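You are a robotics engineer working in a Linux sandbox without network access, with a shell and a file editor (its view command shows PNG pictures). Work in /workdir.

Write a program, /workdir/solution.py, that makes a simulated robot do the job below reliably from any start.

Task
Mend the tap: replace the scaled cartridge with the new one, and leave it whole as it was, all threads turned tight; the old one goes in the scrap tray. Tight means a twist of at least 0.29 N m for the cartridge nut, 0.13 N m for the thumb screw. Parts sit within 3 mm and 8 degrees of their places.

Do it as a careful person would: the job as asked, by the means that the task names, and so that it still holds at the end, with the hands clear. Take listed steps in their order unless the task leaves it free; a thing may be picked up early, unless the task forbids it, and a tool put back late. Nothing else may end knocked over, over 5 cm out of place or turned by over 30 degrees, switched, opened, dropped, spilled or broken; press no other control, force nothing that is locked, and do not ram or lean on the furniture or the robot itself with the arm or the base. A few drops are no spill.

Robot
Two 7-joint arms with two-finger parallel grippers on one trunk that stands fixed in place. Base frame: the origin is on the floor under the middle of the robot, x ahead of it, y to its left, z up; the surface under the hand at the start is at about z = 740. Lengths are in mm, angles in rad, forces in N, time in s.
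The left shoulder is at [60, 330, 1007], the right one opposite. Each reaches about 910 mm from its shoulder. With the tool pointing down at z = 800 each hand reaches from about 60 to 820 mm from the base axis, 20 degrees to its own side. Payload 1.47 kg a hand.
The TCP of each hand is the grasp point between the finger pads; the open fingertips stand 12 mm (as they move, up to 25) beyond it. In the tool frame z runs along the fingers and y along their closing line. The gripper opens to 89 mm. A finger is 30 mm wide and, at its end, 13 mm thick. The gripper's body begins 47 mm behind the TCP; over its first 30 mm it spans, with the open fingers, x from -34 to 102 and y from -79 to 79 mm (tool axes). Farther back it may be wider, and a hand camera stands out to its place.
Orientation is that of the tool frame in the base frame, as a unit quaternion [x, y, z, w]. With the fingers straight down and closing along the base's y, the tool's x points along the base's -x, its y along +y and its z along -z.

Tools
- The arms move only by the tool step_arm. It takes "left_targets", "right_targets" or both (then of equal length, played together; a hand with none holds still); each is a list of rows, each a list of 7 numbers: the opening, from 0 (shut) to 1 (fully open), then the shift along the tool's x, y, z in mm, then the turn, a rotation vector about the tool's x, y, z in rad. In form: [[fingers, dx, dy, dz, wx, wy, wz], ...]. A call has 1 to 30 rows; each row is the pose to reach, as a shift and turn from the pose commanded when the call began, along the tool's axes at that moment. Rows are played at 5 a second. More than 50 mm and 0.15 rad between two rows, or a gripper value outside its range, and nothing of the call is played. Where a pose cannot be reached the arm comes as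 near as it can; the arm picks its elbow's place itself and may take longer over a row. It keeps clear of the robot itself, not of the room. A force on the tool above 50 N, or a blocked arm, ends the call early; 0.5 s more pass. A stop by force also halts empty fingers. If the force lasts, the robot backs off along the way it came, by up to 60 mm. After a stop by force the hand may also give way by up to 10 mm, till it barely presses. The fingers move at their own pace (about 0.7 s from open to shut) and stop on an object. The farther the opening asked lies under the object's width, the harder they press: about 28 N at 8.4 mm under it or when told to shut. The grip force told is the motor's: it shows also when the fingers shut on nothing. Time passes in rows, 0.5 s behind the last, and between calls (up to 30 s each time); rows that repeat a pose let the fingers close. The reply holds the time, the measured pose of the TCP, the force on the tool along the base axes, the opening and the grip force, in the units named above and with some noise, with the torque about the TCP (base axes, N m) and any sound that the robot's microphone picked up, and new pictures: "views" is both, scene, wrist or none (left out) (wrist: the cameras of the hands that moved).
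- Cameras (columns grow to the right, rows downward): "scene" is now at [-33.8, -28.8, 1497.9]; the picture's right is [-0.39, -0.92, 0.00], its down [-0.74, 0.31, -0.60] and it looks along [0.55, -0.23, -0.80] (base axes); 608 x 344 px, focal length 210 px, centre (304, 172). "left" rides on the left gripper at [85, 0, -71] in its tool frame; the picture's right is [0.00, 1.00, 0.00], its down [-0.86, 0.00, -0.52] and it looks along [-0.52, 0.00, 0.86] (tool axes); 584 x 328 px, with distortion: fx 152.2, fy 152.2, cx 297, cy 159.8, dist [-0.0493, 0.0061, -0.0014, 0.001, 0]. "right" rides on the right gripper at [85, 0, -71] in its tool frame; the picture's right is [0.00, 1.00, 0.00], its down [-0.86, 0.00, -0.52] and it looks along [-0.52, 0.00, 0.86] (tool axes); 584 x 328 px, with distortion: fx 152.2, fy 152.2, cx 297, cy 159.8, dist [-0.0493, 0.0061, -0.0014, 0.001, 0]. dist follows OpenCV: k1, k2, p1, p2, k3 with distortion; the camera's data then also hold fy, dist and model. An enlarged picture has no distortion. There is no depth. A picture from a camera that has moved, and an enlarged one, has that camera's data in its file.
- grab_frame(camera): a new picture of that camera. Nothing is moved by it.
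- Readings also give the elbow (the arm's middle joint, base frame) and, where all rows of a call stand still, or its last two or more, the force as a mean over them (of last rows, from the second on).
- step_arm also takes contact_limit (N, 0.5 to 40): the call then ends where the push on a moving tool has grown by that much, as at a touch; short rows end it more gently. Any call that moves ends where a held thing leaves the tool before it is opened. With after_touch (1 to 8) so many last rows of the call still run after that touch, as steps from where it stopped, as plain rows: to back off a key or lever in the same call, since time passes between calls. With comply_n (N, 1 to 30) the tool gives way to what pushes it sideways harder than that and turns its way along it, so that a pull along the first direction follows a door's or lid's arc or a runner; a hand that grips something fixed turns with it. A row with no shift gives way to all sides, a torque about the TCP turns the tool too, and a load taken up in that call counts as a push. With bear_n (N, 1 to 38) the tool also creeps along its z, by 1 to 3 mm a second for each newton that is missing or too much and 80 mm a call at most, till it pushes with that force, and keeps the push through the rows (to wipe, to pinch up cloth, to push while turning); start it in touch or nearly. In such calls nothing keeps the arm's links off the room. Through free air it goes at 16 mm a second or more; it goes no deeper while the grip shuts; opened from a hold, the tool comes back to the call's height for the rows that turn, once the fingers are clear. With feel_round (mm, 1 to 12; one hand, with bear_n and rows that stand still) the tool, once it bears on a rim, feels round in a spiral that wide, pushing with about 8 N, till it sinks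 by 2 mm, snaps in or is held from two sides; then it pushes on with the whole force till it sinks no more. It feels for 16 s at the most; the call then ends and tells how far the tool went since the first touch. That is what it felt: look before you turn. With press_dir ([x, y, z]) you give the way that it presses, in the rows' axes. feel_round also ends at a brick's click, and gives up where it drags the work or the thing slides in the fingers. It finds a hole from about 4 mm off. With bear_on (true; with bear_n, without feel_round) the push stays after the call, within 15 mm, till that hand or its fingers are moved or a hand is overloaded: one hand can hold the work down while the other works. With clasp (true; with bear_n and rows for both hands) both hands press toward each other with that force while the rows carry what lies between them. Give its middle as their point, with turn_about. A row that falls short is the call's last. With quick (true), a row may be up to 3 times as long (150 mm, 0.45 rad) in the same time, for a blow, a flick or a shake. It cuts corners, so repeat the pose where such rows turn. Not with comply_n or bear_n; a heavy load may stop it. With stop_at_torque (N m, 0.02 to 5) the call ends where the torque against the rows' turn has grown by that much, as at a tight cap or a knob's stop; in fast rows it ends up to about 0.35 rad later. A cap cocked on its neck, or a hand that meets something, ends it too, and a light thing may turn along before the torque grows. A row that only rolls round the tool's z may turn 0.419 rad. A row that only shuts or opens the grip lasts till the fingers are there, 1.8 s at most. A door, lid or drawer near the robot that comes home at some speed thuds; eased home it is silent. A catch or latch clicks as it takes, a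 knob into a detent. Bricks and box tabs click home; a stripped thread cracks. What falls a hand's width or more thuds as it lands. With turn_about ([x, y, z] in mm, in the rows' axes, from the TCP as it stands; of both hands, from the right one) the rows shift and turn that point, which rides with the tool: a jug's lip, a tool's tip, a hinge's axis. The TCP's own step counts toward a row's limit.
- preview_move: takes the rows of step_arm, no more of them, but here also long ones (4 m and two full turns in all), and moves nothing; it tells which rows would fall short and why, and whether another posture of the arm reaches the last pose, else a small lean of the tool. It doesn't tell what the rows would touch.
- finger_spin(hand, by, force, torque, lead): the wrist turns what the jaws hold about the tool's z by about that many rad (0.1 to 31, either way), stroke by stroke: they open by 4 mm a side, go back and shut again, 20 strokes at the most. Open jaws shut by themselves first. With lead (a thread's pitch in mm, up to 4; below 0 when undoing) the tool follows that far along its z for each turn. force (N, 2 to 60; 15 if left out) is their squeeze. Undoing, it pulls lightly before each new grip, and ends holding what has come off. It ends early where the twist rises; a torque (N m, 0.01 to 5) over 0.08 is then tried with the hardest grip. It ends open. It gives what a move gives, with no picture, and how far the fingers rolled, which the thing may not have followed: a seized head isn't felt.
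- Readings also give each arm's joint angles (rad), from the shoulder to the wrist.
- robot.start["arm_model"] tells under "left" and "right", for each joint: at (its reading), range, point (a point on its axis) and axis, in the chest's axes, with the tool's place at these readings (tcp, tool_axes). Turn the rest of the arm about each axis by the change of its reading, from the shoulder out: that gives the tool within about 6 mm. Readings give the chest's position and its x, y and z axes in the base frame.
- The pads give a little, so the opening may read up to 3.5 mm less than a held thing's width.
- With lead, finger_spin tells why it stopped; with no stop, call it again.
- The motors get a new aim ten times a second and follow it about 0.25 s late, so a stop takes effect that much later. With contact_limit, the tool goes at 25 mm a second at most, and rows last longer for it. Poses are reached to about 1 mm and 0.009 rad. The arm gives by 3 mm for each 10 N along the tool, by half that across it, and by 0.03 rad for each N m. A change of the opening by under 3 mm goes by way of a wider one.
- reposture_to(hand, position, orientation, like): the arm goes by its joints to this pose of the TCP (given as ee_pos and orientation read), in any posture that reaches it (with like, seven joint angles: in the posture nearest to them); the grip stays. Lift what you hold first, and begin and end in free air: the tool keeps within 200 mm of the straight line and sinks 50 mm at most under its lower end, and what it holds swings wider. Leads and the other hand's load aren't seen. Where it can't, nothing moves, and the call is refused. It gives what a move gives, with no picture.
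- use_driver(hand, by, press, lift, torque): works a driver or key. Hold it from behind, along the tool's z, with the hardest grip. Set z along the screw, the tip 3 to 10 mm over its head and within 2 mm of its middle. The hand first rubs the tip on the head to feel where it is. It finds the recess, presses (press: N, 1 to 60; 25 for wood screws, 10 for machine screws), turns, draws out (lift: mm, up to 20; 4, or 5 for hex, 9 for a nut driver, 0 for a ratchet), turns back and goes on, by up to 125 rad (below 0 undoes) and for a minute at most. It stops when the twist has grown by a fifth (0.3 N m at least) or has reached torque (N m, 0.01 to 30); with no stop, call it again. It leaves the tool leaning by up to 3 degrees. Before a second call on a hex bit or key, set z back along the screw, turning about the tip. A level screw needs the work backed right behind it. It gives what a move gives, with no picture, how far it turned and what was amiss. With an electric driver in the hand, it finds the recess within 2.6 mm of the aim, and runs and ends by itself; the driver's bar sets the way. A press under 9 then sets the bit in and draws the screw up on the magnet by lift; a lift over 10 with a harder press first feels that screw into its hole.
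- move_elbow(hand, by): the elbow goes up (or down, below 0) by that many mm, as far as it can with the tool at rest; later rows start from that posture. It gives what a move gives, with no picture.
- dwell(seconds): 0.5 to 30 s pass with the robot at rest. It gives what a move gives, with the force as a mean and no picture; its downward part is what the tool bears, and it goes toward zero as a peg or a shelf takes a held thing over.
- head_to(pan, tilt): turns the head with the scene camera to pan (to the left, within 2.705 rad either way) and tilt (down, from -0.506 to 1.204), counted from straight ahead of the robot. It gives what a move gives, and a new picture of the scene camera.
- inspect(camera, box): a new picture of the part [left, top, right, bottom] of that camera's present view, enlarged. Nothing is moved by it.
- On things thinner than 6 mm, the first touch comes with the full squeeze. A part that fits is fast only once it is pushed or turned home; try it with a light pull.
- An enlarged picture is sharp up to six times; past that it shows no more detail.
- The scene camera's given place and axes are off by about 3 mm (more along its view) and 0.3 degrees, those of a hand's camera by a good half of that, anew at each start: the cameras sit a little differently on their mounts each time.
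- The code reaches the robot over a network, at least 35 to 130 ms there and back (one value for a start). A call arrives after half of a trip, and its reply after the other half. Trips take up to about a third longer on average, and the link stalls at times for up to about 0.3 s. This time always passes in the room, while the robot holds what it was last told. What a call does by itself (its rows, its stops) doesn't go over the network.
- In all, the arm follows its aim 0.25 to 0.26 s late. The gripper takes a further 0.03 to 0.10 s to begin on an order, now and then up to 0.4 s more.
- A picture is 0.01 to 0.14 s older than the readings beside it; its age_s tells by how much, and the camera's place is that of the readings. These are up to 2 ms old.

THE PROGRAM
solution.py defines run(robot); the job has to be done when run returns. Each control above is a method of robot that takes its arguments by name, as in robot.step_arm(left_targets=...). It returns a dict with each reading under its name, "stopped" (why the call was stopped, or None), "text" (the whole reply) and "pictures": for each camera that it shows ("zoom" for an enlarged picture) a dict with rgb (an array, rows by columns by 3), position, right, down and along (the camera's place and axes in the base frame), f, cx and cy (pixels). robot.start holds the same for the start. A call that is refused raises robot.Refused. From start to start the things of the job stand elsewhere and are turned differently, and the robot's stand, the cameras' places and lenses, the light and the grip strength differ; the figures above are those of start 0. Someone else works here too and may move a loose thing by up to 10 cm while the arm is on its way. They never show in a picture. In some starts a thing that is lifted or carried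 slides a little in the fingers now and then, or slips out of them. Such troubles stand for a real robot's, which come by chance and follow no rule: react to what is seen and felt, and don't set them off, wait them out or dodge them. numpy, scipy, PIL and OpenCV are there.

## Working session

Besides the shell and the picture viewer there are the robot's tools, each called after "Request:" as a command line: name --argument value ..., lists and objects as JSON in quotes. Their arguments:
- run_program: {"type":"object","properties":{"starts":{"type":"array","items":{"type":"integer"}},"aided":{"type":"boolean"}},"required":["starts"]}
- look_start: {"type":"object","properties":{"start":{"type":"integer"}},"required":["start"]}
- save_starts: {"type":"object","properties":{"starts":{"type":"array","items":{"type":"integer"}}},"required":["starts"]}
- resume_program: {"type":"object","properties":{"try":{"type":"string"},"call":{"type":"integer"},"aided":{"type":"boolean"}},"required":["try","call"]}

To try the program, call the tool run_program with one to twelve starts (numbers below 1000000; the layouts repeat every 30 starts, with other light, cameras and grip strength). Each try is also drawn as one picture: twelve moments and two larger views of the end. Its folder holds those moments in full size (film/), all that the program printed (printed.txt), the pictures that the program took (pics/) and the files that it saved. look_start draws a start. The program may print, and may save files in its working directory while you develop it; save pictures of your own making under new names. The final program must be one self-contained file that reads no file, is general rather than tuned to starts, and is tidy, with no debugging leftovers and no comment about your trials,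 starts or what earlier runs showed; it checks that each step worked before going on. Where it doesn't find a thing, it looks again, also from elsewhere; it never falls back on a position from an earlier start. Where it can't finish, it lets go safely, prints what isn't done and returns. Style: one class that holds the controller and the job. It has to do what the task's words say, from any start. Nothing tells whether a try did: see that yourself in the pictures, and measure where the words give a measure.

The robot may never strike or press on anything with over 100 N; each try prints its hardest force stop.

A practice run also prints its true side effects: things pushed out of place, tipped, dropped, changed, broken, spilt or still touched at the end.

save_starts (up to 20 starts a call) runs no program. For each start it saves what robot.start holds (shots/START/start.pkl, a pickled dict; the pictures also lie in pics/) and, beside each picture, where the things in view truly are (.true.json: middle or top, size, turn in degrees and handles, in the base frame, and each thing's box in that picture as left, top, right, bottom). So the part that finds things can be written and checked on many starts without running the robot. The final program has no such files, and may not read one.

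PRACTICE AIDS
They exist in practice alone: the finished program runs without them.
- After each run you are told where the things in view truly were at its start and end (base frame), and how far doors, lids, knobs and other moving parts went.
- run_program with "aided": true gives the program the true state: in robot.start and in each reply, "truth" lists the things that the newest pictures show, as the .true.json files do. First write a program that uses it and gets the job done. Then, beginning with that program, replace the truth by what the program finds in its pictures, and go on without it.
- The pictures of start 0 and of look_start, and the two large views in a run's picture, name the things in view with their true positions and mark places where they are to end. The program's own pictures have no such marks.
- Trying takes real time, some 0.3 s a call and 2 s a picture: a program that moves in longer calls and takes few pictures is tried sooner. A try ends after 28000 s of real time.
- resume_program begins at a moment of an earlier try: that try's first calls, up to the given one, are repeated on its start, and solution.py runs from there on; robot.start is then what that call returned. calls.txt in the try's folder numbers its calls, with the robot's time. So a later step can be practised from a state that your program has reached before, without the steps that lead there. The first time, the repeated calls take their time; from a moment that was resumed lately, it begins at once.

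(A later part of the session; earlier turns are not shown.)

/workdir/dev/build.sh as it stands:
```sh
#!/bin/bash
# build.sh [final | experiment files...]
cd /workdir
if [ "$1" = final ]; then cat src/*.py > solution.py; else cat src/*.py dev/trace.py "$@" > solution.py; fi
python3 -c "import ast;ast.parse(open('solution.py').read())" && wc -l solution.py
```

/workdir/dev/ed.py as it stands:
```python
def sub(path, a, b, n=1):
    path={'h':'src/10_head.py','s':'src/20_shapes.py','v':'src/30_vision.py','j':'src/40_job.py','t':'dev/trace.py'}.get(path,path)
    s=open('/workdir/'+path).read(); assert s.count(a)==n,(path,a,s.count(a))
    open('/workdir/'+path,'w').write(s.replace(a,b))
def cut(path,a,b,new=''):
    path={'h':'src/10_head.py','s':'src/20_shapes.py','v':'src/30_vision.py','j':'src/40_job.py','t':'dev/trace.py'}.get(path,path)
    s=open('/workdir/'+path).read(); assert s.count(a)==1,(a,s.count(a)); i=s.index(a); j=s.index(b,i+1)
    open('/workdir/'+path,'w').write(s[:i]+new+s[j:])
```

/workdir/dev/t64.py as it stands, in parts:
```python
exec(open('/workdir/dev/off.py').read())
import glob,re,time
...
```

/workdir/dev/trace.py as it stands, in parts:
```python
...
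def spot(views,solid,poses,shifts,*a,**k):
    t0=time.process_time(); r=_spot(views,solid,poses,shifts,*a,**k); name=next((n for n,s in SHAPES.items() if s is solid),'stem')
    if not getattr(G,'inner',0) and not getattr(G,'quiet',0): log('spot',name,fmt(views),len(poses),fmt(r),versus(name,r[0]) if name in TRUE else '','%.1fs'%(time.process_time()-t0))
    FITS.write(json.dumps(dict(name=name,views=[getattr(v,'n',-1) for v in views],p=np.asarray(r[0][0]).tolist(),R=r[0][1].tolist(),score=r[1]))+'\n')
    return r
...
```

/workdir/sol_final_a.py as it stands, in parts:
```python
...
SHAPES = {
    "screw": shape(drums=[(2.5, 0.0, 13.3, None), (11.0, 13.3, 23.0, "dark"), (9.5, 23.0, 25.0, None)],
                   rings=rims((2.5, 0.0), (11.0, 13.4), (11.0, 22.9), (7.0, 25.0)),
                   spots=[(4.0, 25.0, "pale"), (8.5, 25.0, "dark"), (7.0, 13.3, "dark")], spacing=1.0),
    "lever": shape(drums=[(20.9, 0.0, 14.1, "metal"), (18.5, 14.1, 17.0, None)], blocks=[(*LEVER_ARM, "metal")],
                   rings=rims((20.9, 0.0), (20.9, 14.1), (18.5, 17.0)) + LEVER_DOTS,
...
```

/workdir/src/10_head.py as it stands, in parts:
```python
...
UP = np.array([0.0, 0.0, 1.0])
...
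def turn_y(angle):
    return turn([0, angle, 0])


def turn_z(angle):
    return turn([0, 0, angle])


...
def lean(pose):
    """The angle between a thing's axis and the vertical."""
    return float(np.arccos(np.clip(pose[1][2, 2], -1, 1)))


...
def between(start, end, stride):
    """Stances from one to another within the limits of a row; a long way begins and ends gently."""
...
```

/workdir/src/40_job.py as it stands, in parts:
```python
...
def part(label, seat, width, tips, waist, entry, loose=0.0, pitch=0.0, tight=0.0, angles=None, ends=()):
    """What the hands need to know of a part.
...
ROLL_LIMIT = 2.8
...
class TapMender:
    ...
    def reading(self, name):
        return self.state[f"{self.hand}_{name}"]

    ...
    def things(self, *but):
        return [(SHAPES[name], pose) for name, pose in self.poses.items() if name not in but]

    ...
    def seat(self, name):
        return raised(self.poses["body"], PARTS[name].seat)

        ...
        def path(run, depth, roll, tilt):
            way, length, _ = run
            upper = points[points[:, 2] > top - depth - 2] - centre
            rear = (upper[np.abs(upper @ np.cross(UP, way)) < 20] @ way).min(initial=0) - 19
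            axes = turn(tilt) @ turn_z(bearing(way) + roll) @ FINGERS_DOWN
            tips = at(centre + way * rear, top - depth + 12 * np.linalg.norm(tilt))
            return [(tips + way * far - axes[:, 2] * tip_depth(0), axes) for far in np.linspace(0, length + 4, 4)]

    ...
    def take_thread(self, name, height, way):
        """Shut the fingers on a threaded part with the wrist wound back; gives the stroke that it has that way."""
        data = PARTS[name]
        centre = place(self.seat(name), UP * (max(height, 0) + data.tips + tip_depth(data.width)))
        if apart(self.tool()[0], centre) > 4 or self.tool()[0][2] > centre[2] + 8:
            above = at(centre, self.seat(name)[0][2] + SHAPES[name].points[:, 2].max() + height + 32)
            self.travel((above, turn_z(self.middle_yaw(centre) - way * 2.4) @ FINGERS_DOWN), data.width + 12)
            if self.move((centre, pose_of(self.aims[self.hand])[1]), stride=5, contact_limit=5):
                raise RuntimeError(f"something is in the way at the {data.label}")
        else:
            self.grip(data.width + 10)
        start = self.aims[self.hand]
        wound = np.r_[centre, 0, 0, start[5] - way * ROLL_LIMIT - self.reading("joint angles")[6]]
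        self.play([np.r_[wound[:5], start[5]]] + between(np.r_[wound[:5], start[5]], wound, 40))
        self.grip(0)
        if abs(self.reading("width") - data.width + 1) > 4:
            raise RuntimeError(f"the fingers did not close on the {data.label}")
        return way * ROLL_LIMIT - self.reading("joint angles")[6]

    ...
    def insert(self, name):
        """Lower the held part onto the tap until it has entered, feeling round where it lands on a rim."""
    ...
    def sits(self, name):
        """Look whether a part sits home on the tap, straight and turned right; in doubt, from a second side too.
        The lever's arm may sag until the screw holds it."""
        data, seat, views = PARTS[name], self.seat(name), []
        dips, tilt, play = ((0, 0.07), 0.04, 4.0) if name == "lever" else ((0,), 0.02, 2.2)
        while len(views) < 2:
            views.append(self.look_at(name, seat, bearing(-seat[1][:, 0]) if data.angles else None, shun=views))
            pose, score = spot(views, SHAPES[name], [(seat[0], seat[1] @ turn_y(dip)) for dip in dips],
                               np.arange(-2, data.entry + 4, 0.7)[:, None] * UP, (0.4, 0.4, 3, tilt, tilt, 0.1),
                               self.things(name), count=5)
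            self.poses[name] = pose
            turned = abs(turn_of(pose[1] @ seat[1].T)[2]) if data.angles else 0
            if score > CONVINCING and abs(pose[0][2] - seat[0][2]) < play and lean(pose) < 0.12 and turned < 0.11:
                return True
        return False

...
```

```bash
cd /workdir; cp -r src src_bak11; cat > /tmp/e1.py <<'EOF'
import sys; sys.path.insert(0,'/workdir/dev')
from ed import *
sub('j','''        start = self.aims[self.hand]
        wound = np.r_[centre, 0, 0, start[5] - way * ROLL_LIMIT - self.reading("joint angles")[6]]
        self.play([np.r_[wound[:5], start[5]]] + between(np.r_[wound[:5], start[5]], wound, 40))
''','''        start = np.r_[centre + UP * 3, 0, 0, self.aims[self.hand][5]]
        wound = np.r_[start[:5], start[5] - way * ROLL_LIMIT - self.reading("joint angles")[6]]
        self.play([start, *between(start, wound, 40), np.r_[centre, wound[3:]]])
''')
sub('j','''        """Shut the fingers on a threaded part with the wrist wound back; gives the stroke that it has that way."""
''','''        """Wind the wrist back, clear of what lies under a threaded part, and shut the fingers on that part.
        Gives the stroke that the wrist then has that way."""
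''')
sub('j','''        dips, tilt, play = ((0, 0.07), 0.04, 4.0) if name == "lever" else ((0,), 0.02, 2.2)
        while len(views) < 2:
''','''        poses, tilt, play, askew = [seat], 0.02, 2.2, 0.11
        if name == "lever":
            poses = [(seat[0], seat[1] @ turn_z(angle) @ turn_y(dip))
                     for angle in np.arange(-4, 5) * 0.04 for dip in (0, 0.07)]
            tilt, play, askew = 0.04, 4.0, 0.095
        while len(views) < 2:
''')
sub('j','''            pose, score = spot(views, SHAPES[name], [(seat[0], seat[1] @ turn_y(dip)) for dip in dips],
                               np.arange(-2, data.entry + 4, 0.7)[:, None] * UP, (0.4, 0.4, 3, tilt, tilt, 0.1),
                               self.things(name), count=5)
''','''            pose, score = spot(views, SHAPES[name], poses, np.arange(-2, data.entry + 4, 0.7)[:, None] * UP,
                               (0.4, 0.4, 3, tilt, tilt, 0.1), self.things(name), count=5)
''')
sub('j','lean(pose) < 0.12 and turned < 0.11:','lean(pose) < 0.12 and turned < askew:')
EOF
python3 /tmp/e1.py; dev/build.sh; awk 'length>120' src/*.py | head; cat dev/trace.py; sed -n 1,132p src/10_head.py
```

```text
2020 solution.py


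# ======================= development tracing =======================
import json, time, traceback, functools
np.set_printoptions(precision=1, suppress=True, linewidth=200)
TRUE = {'screw':'thumb screw','lever':'tap lever','dome':'cover dome','nut':'cartridge nut','new':'new cartridge','old':'scaled cartridge','tray':'scrap tray','board':'tap kit board'}
LOG = open('log.txt','w',buffering=1); G = SimpleNamespace(job=None,depth=0,n=0,truth={},view=None,fresh={},hook=None,limit=2500)
def log(*a): print('%4.0f'%(G.job.state['t'] if G.job else 0),' '*G.depth+' '.join(str(x) for x in a),file=LOG)
def note(rep):
    for t in rep.get('truth') or []: G.truth[t['name']]=t; G.fresh[t['name']]=G.n
def fmt(x):
    if isinstance(x,tuple) and len(x)==2 and isinstance(x[1],np.ndarray) and x[1].shape==(3,3):
        return '(%s ln%.2f x%.2f z%.2f)'%(np.asarray(x[0]),lean(x),bearing(x[1][:,0]),bearing(x[1][:,2]))
    if isinstance(x,(float,np.floating)): return '%.2f'%x
    if isinstance(x,(list,tuple)): return '['+' '.join(fmt(y) for y in x)+']'
    if isinstance(x,SimpleNamespace): return 'v%d'%getattr(x,'n',-1)
    return str(x)
def versus(name,pose):
    t=G.truth.get(TRUE.get(name))
    if not t or pose is None: return ''
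    c=place(pose,{'lever':[34,0,8.5],'new':[1.5,0,33],'old':[1.5,0,33],'screw':[0,0,12.5],'dome':[0,0,18],'nut':[0,0,11],'tray':[0,0,15],'board':[0,0,14.5]}[name])
    return 'ERR%s tilt %d/%d dyaw %d age %d'%(c-t['centre'],np.degrees(lean(pose)),t['tilt'],np.degrees(wrap(bearing(pose[1][:,0])-np.radians(t['yaw']-90))),G.n-G.fresh[TRUE[name]])
_spot=spot
def spot(views,solid,poses,shifts,*a,**k):
    t0=time.process_time(); r=_spot(views,solid,poses,shifts,*a,**k); name=next((n for n,s in SHAPES.items() if s is solid),'stem')
    if not getattr(G,'inner',0) and not getattr(G,'quiet',0): log('spot',name,fmt(views),len(poses),fmt(r),versus(name,r[0]) if name in TRUE else '','%.1fs'%(time.process_time()-t0))
    FITS.write(json.dumps(dict(name=name,views=[getattr(v,'n',-1) for v in views],p=np.asarray(r[0][0]).tolist(),R=r[0][1].tolist(),score=r[1]))+'\n')
    return r
FITS=open('fits.jsonl','w',buffering=1)
_any=spot_any_way
def spot_any_way(views,name,*a):
    t0=time.process_time(); G.inner=1; r=_any(views,name,*a); G.inner=0; log('any',name,fmt(views),fmt(r),versus(name,r[0]),'%.1fs'%(time.process_time()-t0)); return r
_key=turn_to_key
def turn_to_key(*a):
    r=_key(*a); log('key',fmt(r),versus('new',r[0])); return r
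def traced(name):
    f=getattr(TapMender,name)
    @functools.wraps(f)
    def g(self,*a,**k):
        log('>',name,self.hand[0],*[fmt(x) for x in a if name!='is_bare']); G.depth+=1
        if name=='calibrate': G.quiet=1
        try: r=f(self,*a,**k)
        except Exception as e:
            G.depth-=1; G.quiet=0; log('!',name,repr(e)[:200]); raise
        G.depth-=1; extra=''
        if name=='calibrate': G.quiet=0; extra=fmt(self.poses['body'])+str(self.mounts[self.hand]*[1,1,1,1e3,1e3,1e3])+versus('screw',self.poses['screw'])
        if name=='in_hand': extra=fmt(self.grasp)+versus(self.held,chain(self.tool(),self.grasp))
        if name=='locate': extra=versus(a[0],r)
        if name=='examine': extra=versus(a[0],r[0])
        if r is not None or extra: log('<',name,fmt(r),extra)
        return r
    setattr(TapMender,name,g)
for _n in 'way_out fasten_lever survey calibrate prepare set_aside unwind put_in_socket put_in_tray scrap_old put_on locate examine make_room nudge socket_in_place watch_tap in_hand pick_up lift let_go set_down park lower_into find_socket park_screw unscrew pull_tight twist_now screw_home insert sits make_safe is_bare find_tray'.split():
    if hasattr(TapMender,_n): traced(_n)
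_call=TapMender.call
def call(self,control,**k):
    G.job=self
    if self.state['t']>G.limit: raise SystemError('too long')
    r=_call(self,control,**k); note(r); h=self.hand; rows=k.get(h+'_targets')
    ex={a:b for a,b in r.items() if a not in('stopped','text','t','pictures','truth') and not a.startswith(('left_','right_','chest','head')) and 'allow a turn' not in a}
    s=self.stance(); G.prev=getattr(G,'want',None)
    if control!='dwell': log('.',control if not rows else len(rows),h[0],s[:3],'t%.2f y%.2f'%(np.hypot(*s[3:5]),s[5]),np.array(self.reading('joint angles')),'F',self.reading('ft_force'),'Mz',self.reading('moment')[2],'w',self.reading('width'),self.reading('grasp_force'),
        {a:b for a,b in k.items() if a not in (h+'_targets','views')} or '',(r['stopped'] or '')[:100],str(ex)[:300] if ex else '')
    if G.hook: G.hook(self)
    return r
TapMender.call=call
_picture=TapMender.picture
def picture(self,*a):
    robot=self.robot
    class Spy:
        def inspect(s,**k): r=robot.inspect(**k); G.n+=1; note(r); s.truth=r.get('truth'); return r
    self.robot=spy=Spy()
    try: v=_picture(self,*a)
    finally: self.robot=robot
    v.n=G.n; d={x:(b.tolist() if hasattr(b,'tolist') else b) for x,b in v.picture.items() if x!='rgb'}
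    d.update(balance=v.balance.tolist(),hand=self.hand,truth=spy.truth,tcp=v.tool[0].tolist(),quat=self.reading('orientation'),width=v.opening,mount=self.mounts[self.hand].tolist(),
             poses={n:[np.asarray(p[0]).tolist(),p[1].tolist()] for n,p in self.poses.items()},held=self.held,grasp=self.held and [self.grasp[0].tolist(),self.grasp[1].tolist()])
    cv2.imwrite('v%03d.png'%G.n,v.picture['rgb'][:,:,::-1]); json.dump(d,open('v%03d.json'%G.n,'w')); return v
TapMender.picture=picture
def run(robot):
    note(robot.start); t0=time.process_time()
    try:
        job=TapMender(robot); G.job=job
        globals().get('experiment',TapMender.work)(job)
    except Exception: log(traceback.format_exc()); print(traceback.format_exc()[-400:])
    print('t %.0f cpu %.0f pics %d'%(job.state['t'],time.process_time()-t0,G.n))
"""Replace the cartridge of a mixer tap, with two arms and their hand cameras.

Lengths are in mm and angles in rad. A pose is a pair (origin, axes). Each thing has its origin in
the middle of its underside, z up its axis and x toward its key, arm or spout. A stance is a pose of
the hand as six numbers: position, tilt about the base's x and y, and a yaw that counts whole turns.
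"""
from contextlib import suppress
from functools import lru_cache
from itertools import product
from types import SimpleNamespace

import cv2
import numpy as np
from scipy.optimize import least_squares
from scipy.spatial.transform import Rotation

PI = np.pi
UP = np.array([0.0, 0.0, 1.0])
FINGERS_DOWN = np.diag([-1.0, 1.0, -1.0])
FACING = np.diag([1.0, -1.0, -1.0])
FULL_OPENING = 88.7


# ---------------------------------------------------------------- geometry

def turn(vector):
    return Rotation.from_rotvec(vector).as_matrix()


def turn_y(angle):
    return turn([0, angle, 0])


def turn_z(angle):
    return turn([0, 0, angle])


def turn_of(axes):
    return Rotation.from_matrix(axes).as_rotvec()


def wrap(angle):
    return (angle + PI) % (2 * PI) - PI


def at(point, z):
    return np.array([point[0], point[1], z], float)


def level(angle):
    return np.array([np.cos(angle), np.sin(angle), 0.0])


def bearing(vector):
    return float(np.arctan2(vector[1], vector[0]))


def apart(a, b):
    """The distance of two points as seen from above."""
    return float(np.hypot(a[0] - b[0], a[1] - b[1]))


def place(pose, points):
    return np.asarray(points, float) @ pose[1].T + pose[0]


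def local(pose, points):
    return (np.asarray(points, float) - pose[0]) @ pose[1]


def chain(outer, inner):
    return place(outer, inner[0]), outer[1] @ inner[1]


def inverse(pose):
    return -pose[0] @ pose[1], pose[1].T


def raised(pose, height):
    return pose[0] + UP * height, pose[1]


def behind(tool, distance):
    return place(tool, -UP * distance), tool[1]


def spun(pose, angle):
    return pose[0], pose[1] @ turn_z(angle)


def lean(pose):
    """The angle between a thing's axis and the vertical."""
    return float(np.arccos(np.clip(pose[1][2, 2], -1, 1)))


def tilt_to(direction):
    """The least turn that takes the vertical to a direction."""
    axis = np.cross(UP, direction)
    return axis / max(np.linalg.norm(axis), 1e-9) * np.arccos(np.clip(direction[2], -1, 1))


def righted(pose):
    return pose[0], turn(-tilt_to(pose[1][:, 2])) @ pose[1]


def pose_of(stance):
    return stance[:3].copy(), turn(at(stance[3:5], 0)) @ turn_z(stance[5]) @ FINGERS_DOWN


def stance_of(pose, near_yaw):
    tilt = tilt_to(-pose[1][:, 2])
    yaw = bearing(-(turn(-tilt) @ pose[1])[:, 0])
    return np.array([*pose[0], *tilt[:2], near_yaw + wrap(yaw - near_yaw)])


def between(start, end, stride):
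    """Stances from one to another within the limits of a row; a long way begins and ends gently."""
    change = end - start
    shift, tilt = np.linalg.norm(change[:3]), np.linalg.norm(change[3:5])
    roll = abs(change[5]) + 0.5 * tilt * max(np.linalg.norm(start[3:5]), np.linalg.norm(end[3:5]))
    rolling = apart(start, end) < 0.01 and tilt < 1e-4 and shift < 3 * roll
    count = int(np.ceil(max(shift / stride, tilt / 0.1, 1.0, roll / 0.41 if rolling else np.hypot(tilt, roll) / 0.14)))
    steps = np.r_[0.5, np.ones(max(count - 1, 1)), 0.5, 0.2] if shift > 25 and stride > 10 else np.ones(count)
    return [start + change * share for share in np.cumsum(steps) / steps.sum()]


def tip_depth(opening):
    """How far the fingertips stand beyond the TCP."""
    return float(np.interp(opening, [0, 11, 22, 31, 40, 49, 58, 71, FULL_OPENING],
                           [24.5, 25.3, 25.2, 24.9, 24.2, 23.2, 21.6, 18.5, 12.3]))
```

Request:
run_program --starts '[2100,2101,2103,2104,2113,2114,2130,2131,2133,2134,2143,2144]'

```text
start 2100: the program ran to its end; ended at 652 s after 355 calls; force stops 0; side effects: none; picture: runs/046_start2100/film.png
truly, at the start (base frame, mm): new cartridge middle [517.0, 55.0, 787.0], turned -41.0 degrees; tap lever middle [513.0, -100.0, 873.0], turned -90.0 degrees; cover dome middle [547.0, -100.0, 846.0], turned -90.0 degrees; thumb screw middle [547.0, -100.0, 881.0], turned -90.0 degrees; scrap top [562.0, -363.0, 744.0], turned -105.0 degrees; mixer tap middle [512.0, -100.0, 790.0], turned -90.0 degrees; scrap tray middle [562.0, -363.0, 755.0], turned -105.0 degrees; tap kit board middle [527.0, 136.0, 754.0], turned -100.0 degrees
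truly, at the end (base frame, mm): new cartridge middle [546.0, -100.0, 848.0], turned -88.0 degrees; tap lever middle [513.0, -101.0, 873.0], turned -88.0 degrees; cover dome middle [547.0, -100.0, 846.0], turned -90.0 degrees; thumb screw middle [547.0, -100.0, 881.0], turned 11.0 degrees; scaled cartridge middle [565.0, -365.0, 777.0], turned -90.0 degrees; scrap top [562.0, -363.0, 744.0], turned -105.0 degrees; brown site box right front ear middle [372.0, 662.0, 741.0], turned to -0.0 degrees (shut 90.0, open 0.0); clip pack middle [462.0, 490.0, 749.0], turned -86.0 degrees; brown site box right inner wall middle [454.0, 599.0, 741.0], turned to 0.0 degrees (shut 90.0, open 0.0); brown site box right wall top middle [454.0, 628.0, 741.0], turned to 0.0 degrees (shut 90.0, open 0.0); brown site box right outer wall middle [454.0, 657.0, 741.0], turned to 0.0 degrees (shut 90.0, open 0.0); brown site box front wall middle [371.0, 780.0, 741.0], turned to 0.0 degrees (shut 90.0, open 0.0); brown site box right back ear middle [535.0, 662.0, 741.0], turned to 0.0 degrees (shut 90.0, open 0.0); olive pack middle [572.0, 490.0, 749.0], turned -86.0 degrees
truly, parts that move: brown site box right front ear turns from 90 (shut) to 0 (open) degrees: -0 at the start, -0 to -0 on the way, -0 at the end; brown site box right inner wall turns from 90 (shut) to 0 (open) degrees: 0 at the start, 0 to 0 on the way, 0 at the end; brown site box right wall top turns from 90 (shut) to 0 (open) degrees: 0 at the start, 0 to 0 on the way, 0 at the end; brown site box right outer wall turns from 90 (shut) to 0 (open) degrees: 0 at the start, 0 to 0 on the way, 0 at the end; brown site box front wall turns from 90 (shut) to 0 (open) degrees: 0 at the start, 0 to 0 on the way, 0 at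 the end; brown site box right back ear turns from 90 (shut) to 0 (open) degrees: 0 at the start, 0 to 0 on the way, 0 at the end
The tap is mended.
t 652 cpu 62 pics 65

start 2101: the program ran to its end; ended at 665 s after 357 calls; force stops 0; side effects: none; picture: runs/046_start2101/film.png
truly, at the start (base frame, mm): new cartridge middle [623.0, 206.0, 787.0], turned -179.0 degrees; tap lever middle [613.0, -50.0, 873.0], turned -90.0 degrees; cover dome middle [647.0, -50.0, 846.0], turned -90.0 degrees; thumb screw middle [647.0, -50.0, 881.0], turned -90.0 degrees; scrap top [671.0, -236.0, 744.0], turned -107.0 degrees; tap kit board middle [605.0, 182.0, 754.0], turned -60.0 degrees; mixer tap middle [612.0, -50.0, 790.0], turned -90.0 degrees
truly, at the end (base frame, mm): new cartridge middle [646.0, -50.0, 848.0], turned -89.0 degrees; tap lever middle [613.0, -48.0, 873.0], turned -92.0 degrees; cover dome middle [647.0, -50.0, 846.0], turned -90.0 degrees; thumb screw middle [647.0, -50.0, 881.0], turned 144.0 degrees; scaled cartridge middle [673.0, -238.0, 777.0], turned -99.0 degrees; scrap top [671.0, -236.0, 744.0], turned -107.0 degrees; brown site box right front ear middle [472.0, 712.0, 741.0], turned to -0.0 degrees (shut 90.0, open 0.0); clip pack middle [562.0, 540.0, 749.0], turned -86.0 degrees
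truly, parts that move: brown site box right front ear turns from 90 (shut) to 0 (open) degrees: -0 at the start, -0 to -0 on the way, -0 at the end
The tap is mended.
t 665 cpu 68 pics 65

start 2103: the program ran to its end; ended at 695 s after 369 calls; force stops 0; side effects: none; picture: runs/046_start2103/film.png
truly, at the start (base frame, mm): new cartridge middle [602.0, 245.0, 787.0], turned 38.0 degrees; tap lever middle [563.0, 0.0, 873.0], turned -90.0 degrees; cover dome middle [597.0, 0.0, 846.0], turned -90.0 degrees; thumb screw middle [597.0, 0.0, 881.0], turned -90.0 degrees; scrap top [664.0, -163.0, 744.0], turned -97.0 degrees; tap kit board middle [521.0, 268.0, 754.0], turned -112.0 degrees; mixer tap middle [562.0, 0.0, 790.0], turned -90.0 degrees
truly, at the end (base frame, mm): new cartridge middle [596.0, 0.0, 848.0], turned -91.0 degrees; tap lever middle [563.0, 1.0, 873.0], turned -91.0 degrees; cover dome middle [597.0, 1.0, 846.0], turned -90.0 degrees; thumb screw middle [597.0, 1.0, 881.0], turned 101.0 degrees; scaled cartridge middle [663.0, -160.0, 777.0], turned -92.0 degrees; scrap top [664.0, -163.0, 744.0], turned -97.0 degrees; clip pack middle [512.0, 590.0, 749.0], turned -86.0 degrees; brown site box right front ear middle [422.0, 762.0, 741.0], turned to -0.0 degrees (shut 90.0, open 0.0); brown site box right inner wall middle [504.0, 699.0, 741.0], turned to 0.0 degrees (shut 90.0, open 0.0); brown site box right wall top middle [504.0, 728.0, 741.0], turned to 0.0 degrees (shut 90.0, open 0.0)
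truly, parts that move: brown site box right front ear turns from 90 (shut) to 0 (open) degrees: -0 at the start, -0 to -0 on the way, -0 at the end; brown site box right inner wall turns from 90 (shut) to 0 (open) degrees: 0 at the start, 0 to 0 on the way, 0 at the end; brown site box right wall top turns from 90 (shut) to 0 (open) degrees: 0 at the start, 0 to 0 on the way, 0 at the end
The tap is mended.
t 695 cpu 81 pics 72

start 2104: the program ran to its end; ended at 648 s after 356 calls; force stops 0; side effects: none; picture: runs/046_start2104/film.png
truly, at the start (base frame, mm): new cartridge middle [667.0, 213.0, 787.0], turned 147.0 degrees; tap lever middle [563.0, -100.0, 873.0], turned -90.0 degrees; cover dome middle [597.0, -100.0, 846.0], turned -90.0 degrees; thumb screw middle [597.0, -100.0, 881.0], turned -90.0 degrees; scrap top [635.0, -350.0, 744.0], turned -82.0 degrees; tap kit board middle [566.0, 185.0, 754.0], turned -111.0 degrees; mixer tap middle [562.0, -100.0, 790.0], turned -90.0 degrees
truly, at the end (base frame, mm): new cartridge middle [596.0, -99.0, 848.0], turned -90.0 degrees; tap lever middle [563.0, -96.0, 873.0], turned -95.0 degrees; cover dome middle [597.0, -100.0, 846.0], turned -90.0 degrees; thumb screw middle [597.0, -100.0, 881.0], turned 111.0 degrees; scaled cartridge middle [636.0, -351.0, 777.0], turned -87.0 degrees; scrap top [635.0, -350.0, 744.0], turned -82.0 degrees; brown site box right front ear middle [422.0, 662.0, 741.0], turned to -0.0 degrees (shut 90.0, open 0.0); clip pack middle [512.0, 490.0, 749.0], turned -86.0 degrees; brown site box right inner wall middle [504.0, 599.0, 741.0], turned to 0.0 degrees (shut 90.0, open 0.0); brown site box right wall top middle [504.0, 628.0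, 741.0], turned to 0.0 degrees (shut 90.0, open 0.0); brown site box right outer wall middle [504.0, 657.0, 741.0], turned to 0.0 degrees (shut 90.0, open 0.0); brown site box front wall middle [421.0, 780.0, 741.0], turned to 0.0 degrees (shut 90.0, open 0.0)
truly, parts that move: brown site box right front ear turns from 90 (shut) to 0 (open) degrees: -0 at the start, -0 to -0 on the way, -0 at the end; brown site box right inner wall turns from 90 (shut) to 0 (open) degrees: 0 at the start, 0 to 0 on the way, 0 at the end; brown site box right wall top turns from 90 (shut) to 0 (open) degrees: 0 at the start, 0 to 0 on the way, 0 at the end; brown site box right outer wall turns from 90 (shut) to 0 (open) degrees: 0 at the start, 0 to 0 on the way, 0 at the end; brown site box front wall turns from 90 (shut) to 0 (open) degrees: 0 at the start, 0 to 0 on the way, 0 at the end
The tap is mended.
t 648 cpu 68 pics 65

start 2113: the program ran to its end; ended at 805 s after 464 calls; force stops 0; side effects: mt screw on the floor; picture: runs/046_start2113/film.png
truly, at the start (base frame, mm): new cartridge middle [470.0, 217.0, 787.0], turned 74.0 degrees; tap lever middle [563.0, -100.0, 873.0], turned -90.0 degrees; cover dome middle [597.0, -100.0, 846.0], turned -90.0 degrees; thumb screw middle [597.0, -100.0, 881.0], turned -90.0 degrees; scrap top [605.0, -295.0, 744.0], turned -83.0 degrees; tap kit board middle [506.0, 173.0, 754.0], turned -106.0 degrees; mixer tap middle [562.0, -100.0, 790.0], turned -90.0 degrees
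truly, at the end (base frame, mm): new cartridge middle [470.0, 217.0, 787.0], turned 74.0 degrees; tap lever middle [563.0, -100.0, 872.0], turned -90.0 degrees; cover dome middle [597.0, -100.0, 846.0], turned -90.0 degrees; scrap top [605.0, -295.0, 744.0], turned -83.0 degrees; brown site box right front ear middle [423.0, 662.0, 741.0], turned to -0.0 degrees (shut 90.0, open 0.0); clip pack middle [512.0, 490.0, 749.0], turned -86.0 degrees; brown site box right inner wall middle [504.0, 599.0, 741.0], turned to 0.0 degrees (shut 90.0, open 0.0); brown site box right wall top middle [504.0, 628.0, 741.0], turned to 0.0 degrees (shut 90.0, open 0.0); brown site box right outer wall middle [504.0, 657.0, 741.0], turned to 0.0 degrees (shut 90.0, open 0.0); brown site box front wall middle [421.0, 780.0, 741.0], turned to 0.0 degrees (shut 90.0, open 0.0)
truly, parts that move: brown site box right front ear turns from 90 (shut) to 0 (open) degrees: -0 at the start, -0 to -0 on the way, -0 at the end; brown site box right inner wall turns from 90 (shut) to 0 (open) degrees: 0 at the start, 0 to 0 on the way, 0 at the end; brown site box right wall top turns from 90 (shut) to 0 (open) degrees: 0 at the start, 0 to 0 on the way, 0 at the end; brown site box right outer wall turns from 90 (shut) to 0 (open) degrees: 0 at the start, 0 to 0 on the way, 0 at the end; brown site box front wall turns from 90 (shut) to 0 (open) degrees: 0 at the start, 0 to 0 on the way, 0 at the end
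Trying to take off the thumb screw: the thumb screw slipped out of the fingers.
Trying to take off the thumb screw: the thumb screw was not found.
Trying to take off the thumb screw: the thumb screw was not found.
Trying to take off the thumb screw: the thumb screw was not found.
Trying to take off the thumb screw: the thumb screw was not found.
Trying to take off the thumb screw: the thumb screw was not found.
Trying to take off the thumb screw: the thumb screw was not found.
Trying to take off the thumb screw: the thumb screw was not found.
Trying to take off the thumb screw: the thumb screw was not found.
Trying to take off the thumb screw: the thumb screw was not found.
Trying to take off the thumb screw: the thumb screw was not found.
Trying to take off the thumb screw: the thumb screw was not found.
Not done: take off the thumb screw; take off the lever; take off the cover dome; take off the cartridge nut; put the old cartridge in the scrap tray; fit the new cartridge; fit the cartridge nut; fit the cover dome; fit the lever; fasten the lever with the thumb screw.
t 805 cpu 246 pics 265

start 2114: the program ran to its end; ended at 1444 s after 743 calls; force stops 0; side effects: mt dome on the floor; picture: runs/046_start2114/film.png
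truly, at the start (base frame, mm): new cartridge middle [666.0, 309.0, 773.0], turned -143.0 degrees; tap lever middle [563.0, 0.0, 873.0], turned -90.0 degrees; cover dome middle [597.0, 0.0, 846.0], turned -90.0 degrees; thumb screw middle [597.0, 0.0, 881.0], turned -90.0 degrees; scrap top [611.0, -199.0, 744.0], turned -91.0 degrees; mixer tap middle [562.0, 0.0, 790.0], turned -90.0 degrees; tap kit board middle [572.0, 250.0, 754.0], turned -77.0 degrees; scrap tray middle [611.0, -199.0, 755.0], turned -91.0 degrees
truly, at the end (base frame, mm): new cartridge middle [596.0, 1.0, 848.0], turned -88.0 degrees; tap lever middle [413.0, -93.0, 747.0], turned -85.0 degrees; cartridge nut middle [597.0, 1.0, 843.0], turned 134.0 degrees; cover dome middle [510.0, -298.0, 18.0], turned -36.0 degrees; thumb screw middle [551.0, 172.0, 769.0], turned 4.0 degrees; scaled cartridge middle [609.0, -199.0, 777.0], turned -94.0 degrees; scrap top [611.0, -199.0, 744.0], turned -91.0 degrees; clip pack middle [512.0, 590.0, 749.0], turned -86.0 degrees; brown site box right front ear middle [422.0, 762.0, 741.0], turned to -0.0 degrees (shut 90.0, open 0.0); brown site box right inner wall middle [504.0, 699.0, 741.0], turned to 0.0 degrees (shut 90.0, open 0.0); brown site box right wall top middle [504.0, 728.0, 741.0], turned to 0.0 degrees (shut 90.0, open 0.0)
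truly, parts that move: brown site box right front ear turns from 90 (shut) to 0 (open) degrees: -0 at the start, -0 to -0 on the way, -0 at the end; brown site box right inner wall turns from 90 (shut) to 0 (open) degrees: 0 at the start, 0 to 0 on the way, 0 at the end; brown site box right wall top turns from 90 (shut) to 0 (open) degrees: 0 at the start, 0 to 0 on the way, 0 at the end
Trying to fit the new cartridge: the new cartridge slipped out of the fingers.
Trying to fit the cover dome: the cover dome slipped out of the fingers.
Trying to fit the cover dome: the cover dome was not found.
Trying to fit the cover dome: the cover dome was not found.
Trying to fit the cover dome: the cover dome was not found.
Trying to fit the cover dome: the cover dome was not found.
Trying to fit the cover dome: the cover dome was not found.
Trying to fit the cover dome: the cover dome was not found.
Trying to fit the cover dome: the cover dome was not found.
Trying to fit the cover dome: the cover dome was not found.
Trying to fit the cover dome: the cover dome was not found.
Trying to fit the cover dome: the cover dome was not found.
Trying to fit the cover dome: the cover dome was not found.
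Not done: fit the cover dome; fit the lever; fasten the lever with the thumb screw.
t 1444 cpu 369 pics 345

start 2130: the program ran to its end; ended at 647 s after 355 calls; force stops 0; side effects: none; picture: runs/046_start2130/film.png
truly, at the start (base frame, mm): new cartridge middle [517.0, 55.0, 787.0], turned -41.0 degrees; tap lever middle [513.0, -100.0, 873.0], turned -90.0 degrees; cover dome middle [547.0, -100.0, 846.0], turned -90.0 degrees; thumb screw middle [547.0, -100.0, 881.0], turned -90.0 degrees; scrap top [562.0, -363.0, 744.0], turned -105.0 degrees; tap kit board middle [527.0, 136.0, 754.0], turned -100.0 degrees; mixer tap middle [512.0, -100.0, 790.0], turned -90.0 degrees
truly, at the end (base frame, mm): new cartridge middle [546.0, -100.0, 848.0], turned -89.0 degrees; tap lever middle [513.0, -101.0, 873.0], turned -89.0 degrees; cover dome middle [547.0, -100.0, 846.0], turned -90.0 degrees; thumb screw middle [547.0, -100.0, 881.0], turned 5.0 degrees; scaled cartridge middle [563.0, -364.0, 777.0], turned -89.0 degrees; scrap top [562.0, -363.0, 744.0], turned -105.0 degrees; brown site box right front ear middle [372.0, 662.0, 741.0], turned to -0.0 degrees (shut 90.0, open 0.0); clip pack middle [462.0, 490.0, 749.0], turned -86.0 degrees; brown site box right inner wall middle [454.0, 599.0, 741.0], turned to 0.0 degrees (shut 90.0, open 0.0); brown site box right wall top middle [454.0, 628.0, 741.0], turned to 0.0 degrees (shut 90.0, open 0.0); brown site box right outer wall middle [454.0, 657.0, 741.0], turned to 0.0 degrees (shut 90.0, open 0.0); brown site box front wall middle [371.0, 780.0, 741.0], turned to 0.0 degrees (shut 90.0, open 0.0); brown site box right back ear middle [535.0, 662.0, 741.0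], turned to 0.0 degrees (shut 90.0, open 0.0); olive pack middle [572.0, 490.0, 749.0], turned -86.0 degrees
truly, parts that move: brown site box right front ear turns from 90 (shut) to 0 (open) degrees: -0 at the start, -0 to -0 on the way, -0 at the end; brown site box right inner wall turns from 90 (shut) to 0 (open) degrees: 0 at the start, 0 to 0 on the way, 0 at the end; brown site box right wall top turns from 90 (shut) to 0 (open) degrees: 0 at the start, 0 to 0 on the way, 0 at the end; brown site box right outer wall turns from 90 (shut) to 0 (open) degrees: 0 at the start, 0 to 0 on the way, 0 at the end; brown site box front wall turns from 90 (shut) to 0 (open) degrees: 0 at the start, 0 to 0 on the way, 0 at the end; brown site box right back ear turns from 90 (shut) to 0 (open) degrees: 0 at the start, 0 to 0 on the way, 0 at the end
The tap is mended.
t 647 cpu 67 pics 65

start 2131: the program ran to its end; ended at 708 s after 376 calls; force stops 0; side effects: none; picture: runs/046_start2131/film.png
truly, at the start (base frame, mm): new cartridge middle [623.0, 206.0, 787.0], turned -179.0 degrees; tap lever middle [613.0, -50.0, 873.0], turned -90.0 degrees; cover dome middle [647.0, -50.0, 846.0], turned -90.0 degrees; thumb screw middle [647.0, -50.0, 881.0], turned -90.0 degrees; scrap top [671.0, -237.0, 744.0], turned -107.0 degrees; tap kit board middle [605.0, 182.0, 754.0], turned -60.0 degrees
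truly, at the end (base frame, mm): new cartridge middle [646.0, -50.0, 848.0], turned -91.0 degrees; tap lever middle [613.0, -47.0, 873.0], turned -95.0 degrees; cover dome middle [647.0, -50.0, 846.0], turned -90.0 degrees; thumb screw middle [647.0, -50.0, 881.0], turned 142.0 degrees; scaled cartridge middle [671.0, -238.0, 777.0], turned -98.0 degrees; scrap top [671.0, -236.0, 744.0], turned -107.0 degrees; brown site box right front ear middle [473.0, 712.0, 741.0], turned to -0.0 degrees (shut 90.0, open 0.0); clip pack middle [562.0, 540.0, 749.0], turned -86.0 degrees
truly, parts that move: brown site box right front ear turns from 90 (shut) to 0 (open) degrees: -0 at the start, -0 to -0 on the way, -0 at the end; brown site box right inner wall turns from 90 (shut) to 0 (open) degrees: 0 at the start, 0 to 0 on the way, 0 at the end
The tap is mended.
t 708 cpu 67 pics 71

start 2133: the program ran to its end; ended at 660 s after 359 calls; force stops 0; side effects: none; picture: runs/046_start2133/film.png
truly, at the start (base frame, mm): new cartridge middle [602.0, 245.0, 787.0], turned 38.0 degrees; tap lever middle [563.0, 0.0, 873.0], turned -90.0 degrees; cover dome middle [597.0, 0.0, 846.0], turned -90.0 degrees; thumb screw middle [597.0, 0.0, 881.0], turned -90.0 degrees; scrap top [664.0, -163.0, 744.0], turned -97.0 degrees; mixer tap middle [562.0, 0.0, 790.0], turned -90.0 degrees; tap kit board middle [521.0, 268.0, 754.0], turned -112.0 degrees
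truly, at the end (base frame, mm): new cartridge middle [596.0, 1.0, 848.0], turned -90.0 degrees; tap lever middle [563.0, 0.0, 873.0], turned -90.0 degrees; cover dome middle [597.0, 0.0, 846.0], turned -90.0 degrees; thumb screw middle [597.0, 0.0, 881.0], turned 101.0 degrees; scaled cartridge middle [665.0, -164.0, 777.0], turned -90.0 degrees; scrap top [664.0, -163.0, 744.0], turned -97.0 degrees; clip pack middle [512.0, 590.0, 749.0], turned -86.0 degrees; brown site box right front ear middle [422.0, 762.0, 741.0], turned to -0.0 degrees (shut 90.0, open 0.0); brown site box right inner wall middle [504.0, 699.0, 741.0], turned to 0.0 degrees (shut 90.0, open 0.0)
truly, parts that move: brown site box right front ear turns from 90 (shut) to 0 (open) degrees: -0 at the start, -0 to -0 on the way, -0 at the end; brown site box right inner wall turns from 90 (shut) to 0 (open) degrees: 0 at the start, 0 to 0 on the way, 0 at the end; brown site box right wall top turns from 90 (shut) to 0 (open) degrees: 0 at the start, 0 to 0 on the way, 0 at the end
The tap is mended.
t 660 cpu 61 pics 65

start 2134: the program ran to its end; ended at 763 s after 401 calls; force stops 0; side effects: none; picture: runs/046_start2134/film.png
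truly, at the start (base frame, mm): new cartridge middle [667.0, 213.0, 787.0], turned 147.0 degrees; tap lever middle [563.0, -100.0, 873.0], turned -90.0 degrees; cover dome middle [597.0, -100.0, 846.0], turned -90.0 degrees; thumb screw middle [597.0, -100.0, 881.0], turned -90.0 degrees; scrap top [635.0, -350.0, 744.0], turned -82.0 degrees; tap kit board middle [566.0, 185.0, 754.0], turned -111.0 degrees; mixer tap middle [562.0, -100.0, 790.0], turned -90.0 degrees
truly, at the end (base frame, mm): new cartridge middle [596.0, -100.0, 848.0], turned -91.0 degrees; tap lever middle [563.0, -99.0, 873.0], turned -91.0 degrees; cover dome middle [597.0, -100.0, 846.0], turned -90.0 degrees; thumb screw middle [597.0, -100.0, 881.0], turned 114.0 degrees; scaled cartridge middle [636.0, -353.0, 777.0], turned -89.0 degrees; scrap top [635.0, -350.0, 744.0], turned -82.0 degrees; brown site box right front ear middle [423.0, 662.0, 741.0], turned to -0.0 degrees (shut 90.0, open 0.0); clip pack middle [512.0, 490.0, 749.0], turned -86.0 degrees; brown site box right inner wall middle [504.0, 599.0, 741.0], turned to 0.0 degrees (shut 90.0, open 0.0); brown site box right wall top middle [504.0, 628.0, 741.0], turned to 0.0 degrees (shut 90.0, open 0.0); brown site box right outer wall middle [504.0, 657.0, 741.0], turned to 0.0 degrees (shut 90.0, open 0.0); brown site box front wall middle [421.0, 780.0, 741.0], turned to 0.0 degrees (shut 90.0, open 0.0)
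truly, parts that move: brown site box right front ear turns from 90 (shut) to 0 (open) degrees: -0 at the start, -0 to -0 on the way, -0 at the end; brown site box right inner wall turns from 90 (shut) to 0 (open) degrees: 0 at the start, 0 to 0 on the way, 0 at the end; brown site box right wall top turns from 90 (shut) to 0 (open) degrees: 0 at the start, 0 to 0 on the way, 0 at the end; brown site box right outer wall turns from 90 (shut) to 0 (open) degrees: 0 at the start, 0 to 0 on the way, 0 at the end; brown site box front wall turns from 90 (shut) to 0 (open) degrees: 0 at the start, 0 to 0 on the way, 0 at the end
Trying to fit the cartridge nut: the cartridge nut slipped out of the fingers.
The tap is mended.
t 763 cpu 98 pics 84

start 2143: the program ran to its end; ended at 665 s after 360 calls; force stops 0; side effects: none; picture: runs/046_start2143/film.png
truly, at the start (base frame, mm): new cartridge middle [470.0, 218.0, 787.0], turned 74.0 degrees; tap lever middle [563.0, -100.0, 873.0], turned -90.0 degrees; cover dome middle [597.0, -100.0, 846.0], turned -90.0 degrees; thumb screw middle [597.0, -100.0, 881.0], turned -90.0 degrees; scrap top [605.0, -295.0, 744.0], turned -83.0 degrees; tap kit board middle [506.0, 174.0, 754.0], turned -106.0 degrees
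truly, at the end (base frame, mm): new cartridge middle [596.0, -100.0, 848.0], turned -92.0 degrees; tap lever middle [563.0, -98.0, 873.0], turned -92.0 degrees; cover dome middle [597.0, -100.0, 846.0], turned -90.0 degrees; thumb screw middle [597.0, -100.0, 881.0], turned 122.0 degrees; scaled cartridge middle [605.0, -298.0, 777.0], turned -82.0 degrees; scrap top [605.0, -295.0, 744.0], turned -83.0 degrees; brown site box right front ear middle [422.0, 662.0, 741.0], turned to -0.0 degrees (shut 90.0, open 0.0); clip pack middle [512.0, 490.0, 749.0], turned -86.0 degrees; brown site box right inner wall middle [504.0, 599.0, 741.0], turned to 0.0 degrees (shut 90.0, open 0.0); brown site box right wall top middle [504.0, 628.0, 741.0], turned to 0.0 degrees (shut 90.0, open 0.0); brown site box right outer wall middle [504.0, 657.0, 741.0], turned to 0.0 degrees (shut 90.0, open 0.0); brown site box front wall middle [421.0, 780.0, 741.0], turned to 0.0 degrees (shut 90.0, open 0.0)
truly, parts that move: brown site box right front ear turns from 90 (shut) to 0 (open) degrees: -0 at the start, -0 to -0 on the way, -0 at the end; brown site box right inner wall turns from 90 (shut) to 0 (open) degrees: 0 at the start, 0 to 0 on the way, 0 at the end; brown site box right wall top turns from 90 (shut) to 0 (open) degrees: 0 at the start, 0 to 0 on the way, 0 at the end; brown site box right outer wall turns from 90 (shut) to 0 (open) degrees: 0 at the start, 0 to 0 on the way, 0 at the end; brown site box front wall turns from 90 (shut) to 0 (open) degrees: 0 at the start, 0 to 0 on the way, 0 at the end
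The tap is mended.
t 665 cpu 66 pics 67

start 2144: the program ran to its end; ended at 753 s after 403 calls; force stops 0; side effects: none; picture: runs/046_start2144/film.png
truly, at the start (base frame, mm): new cartridge middle [667.0, 309.0, 773.0], turned -143.0 degrees; tap lever middle [563.0, 0.0, 873.0], turned -90.0 degrees; cover dome middle [597.0, 0.0, 846.0], turned -90.0 degrees; thumb screw middle [597.0, 0.0, 881.0], turned -90.0 degrees; scrap top [611.0, -199.0, 744.0], turned -91.0 degrees; scrap tray middle [611.0, -199.0, 755.0], turned -91.0 degrees
truly, at the end (base frame, mm): new cartridge middle [596.0, 1.0, 848.0], turned -91.0 degrees; tap lever middle [563.0, 0.0, 873.0], turned -89.0 degrees; cover dome middle [597.0, 0.0, 846.0], turned 54.0 degrees; thumb screw middle [597.0, 0.0, 881.0], turned 98.0 degrees; scaled cartridge middle [611.0, -199.0, 777.0], turned -94.0 degrees; scrap top [611.0, -199.0, 744.0], turned -91.0 degrees; clip pack middle [512.0, 590.0, 749.0], turned -86.0 degrees; brown site box right front ear middle [423.0, 762.0, 741.0], turned to -0.0 degrees (shut 90.0, open 0.0); brown site box right inner wall middle [504.0, 699.0, 741.0], turned to 0.0 degrees (shut 90.0, open 0.0); brown site box right wall top middle [504.0, 728.0, 741.0], turned to 0.0 degrees (shut 90.0, open 0.0)
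truly, parts that move: brown site box right front ear turns from 90 (shut) to 0 (open) degrees: -0 at the start, -0 to -0 on the way, -0 at the end; brown site box right inner wall turns from 90 (shut) to 0 (open) degrees: 0 at the start, 0 to 0 on the way, 0 at the end; brown site box right wall top turns from 90 (shut) to 0 (open) degrees: 0 at the start, 0 to 0 on the way, 0 at the end
Trying to take off the cover dome: the cover dome slipped out of the fingers.
The tap is mended.
t 753 cpu 111 pics 90
```

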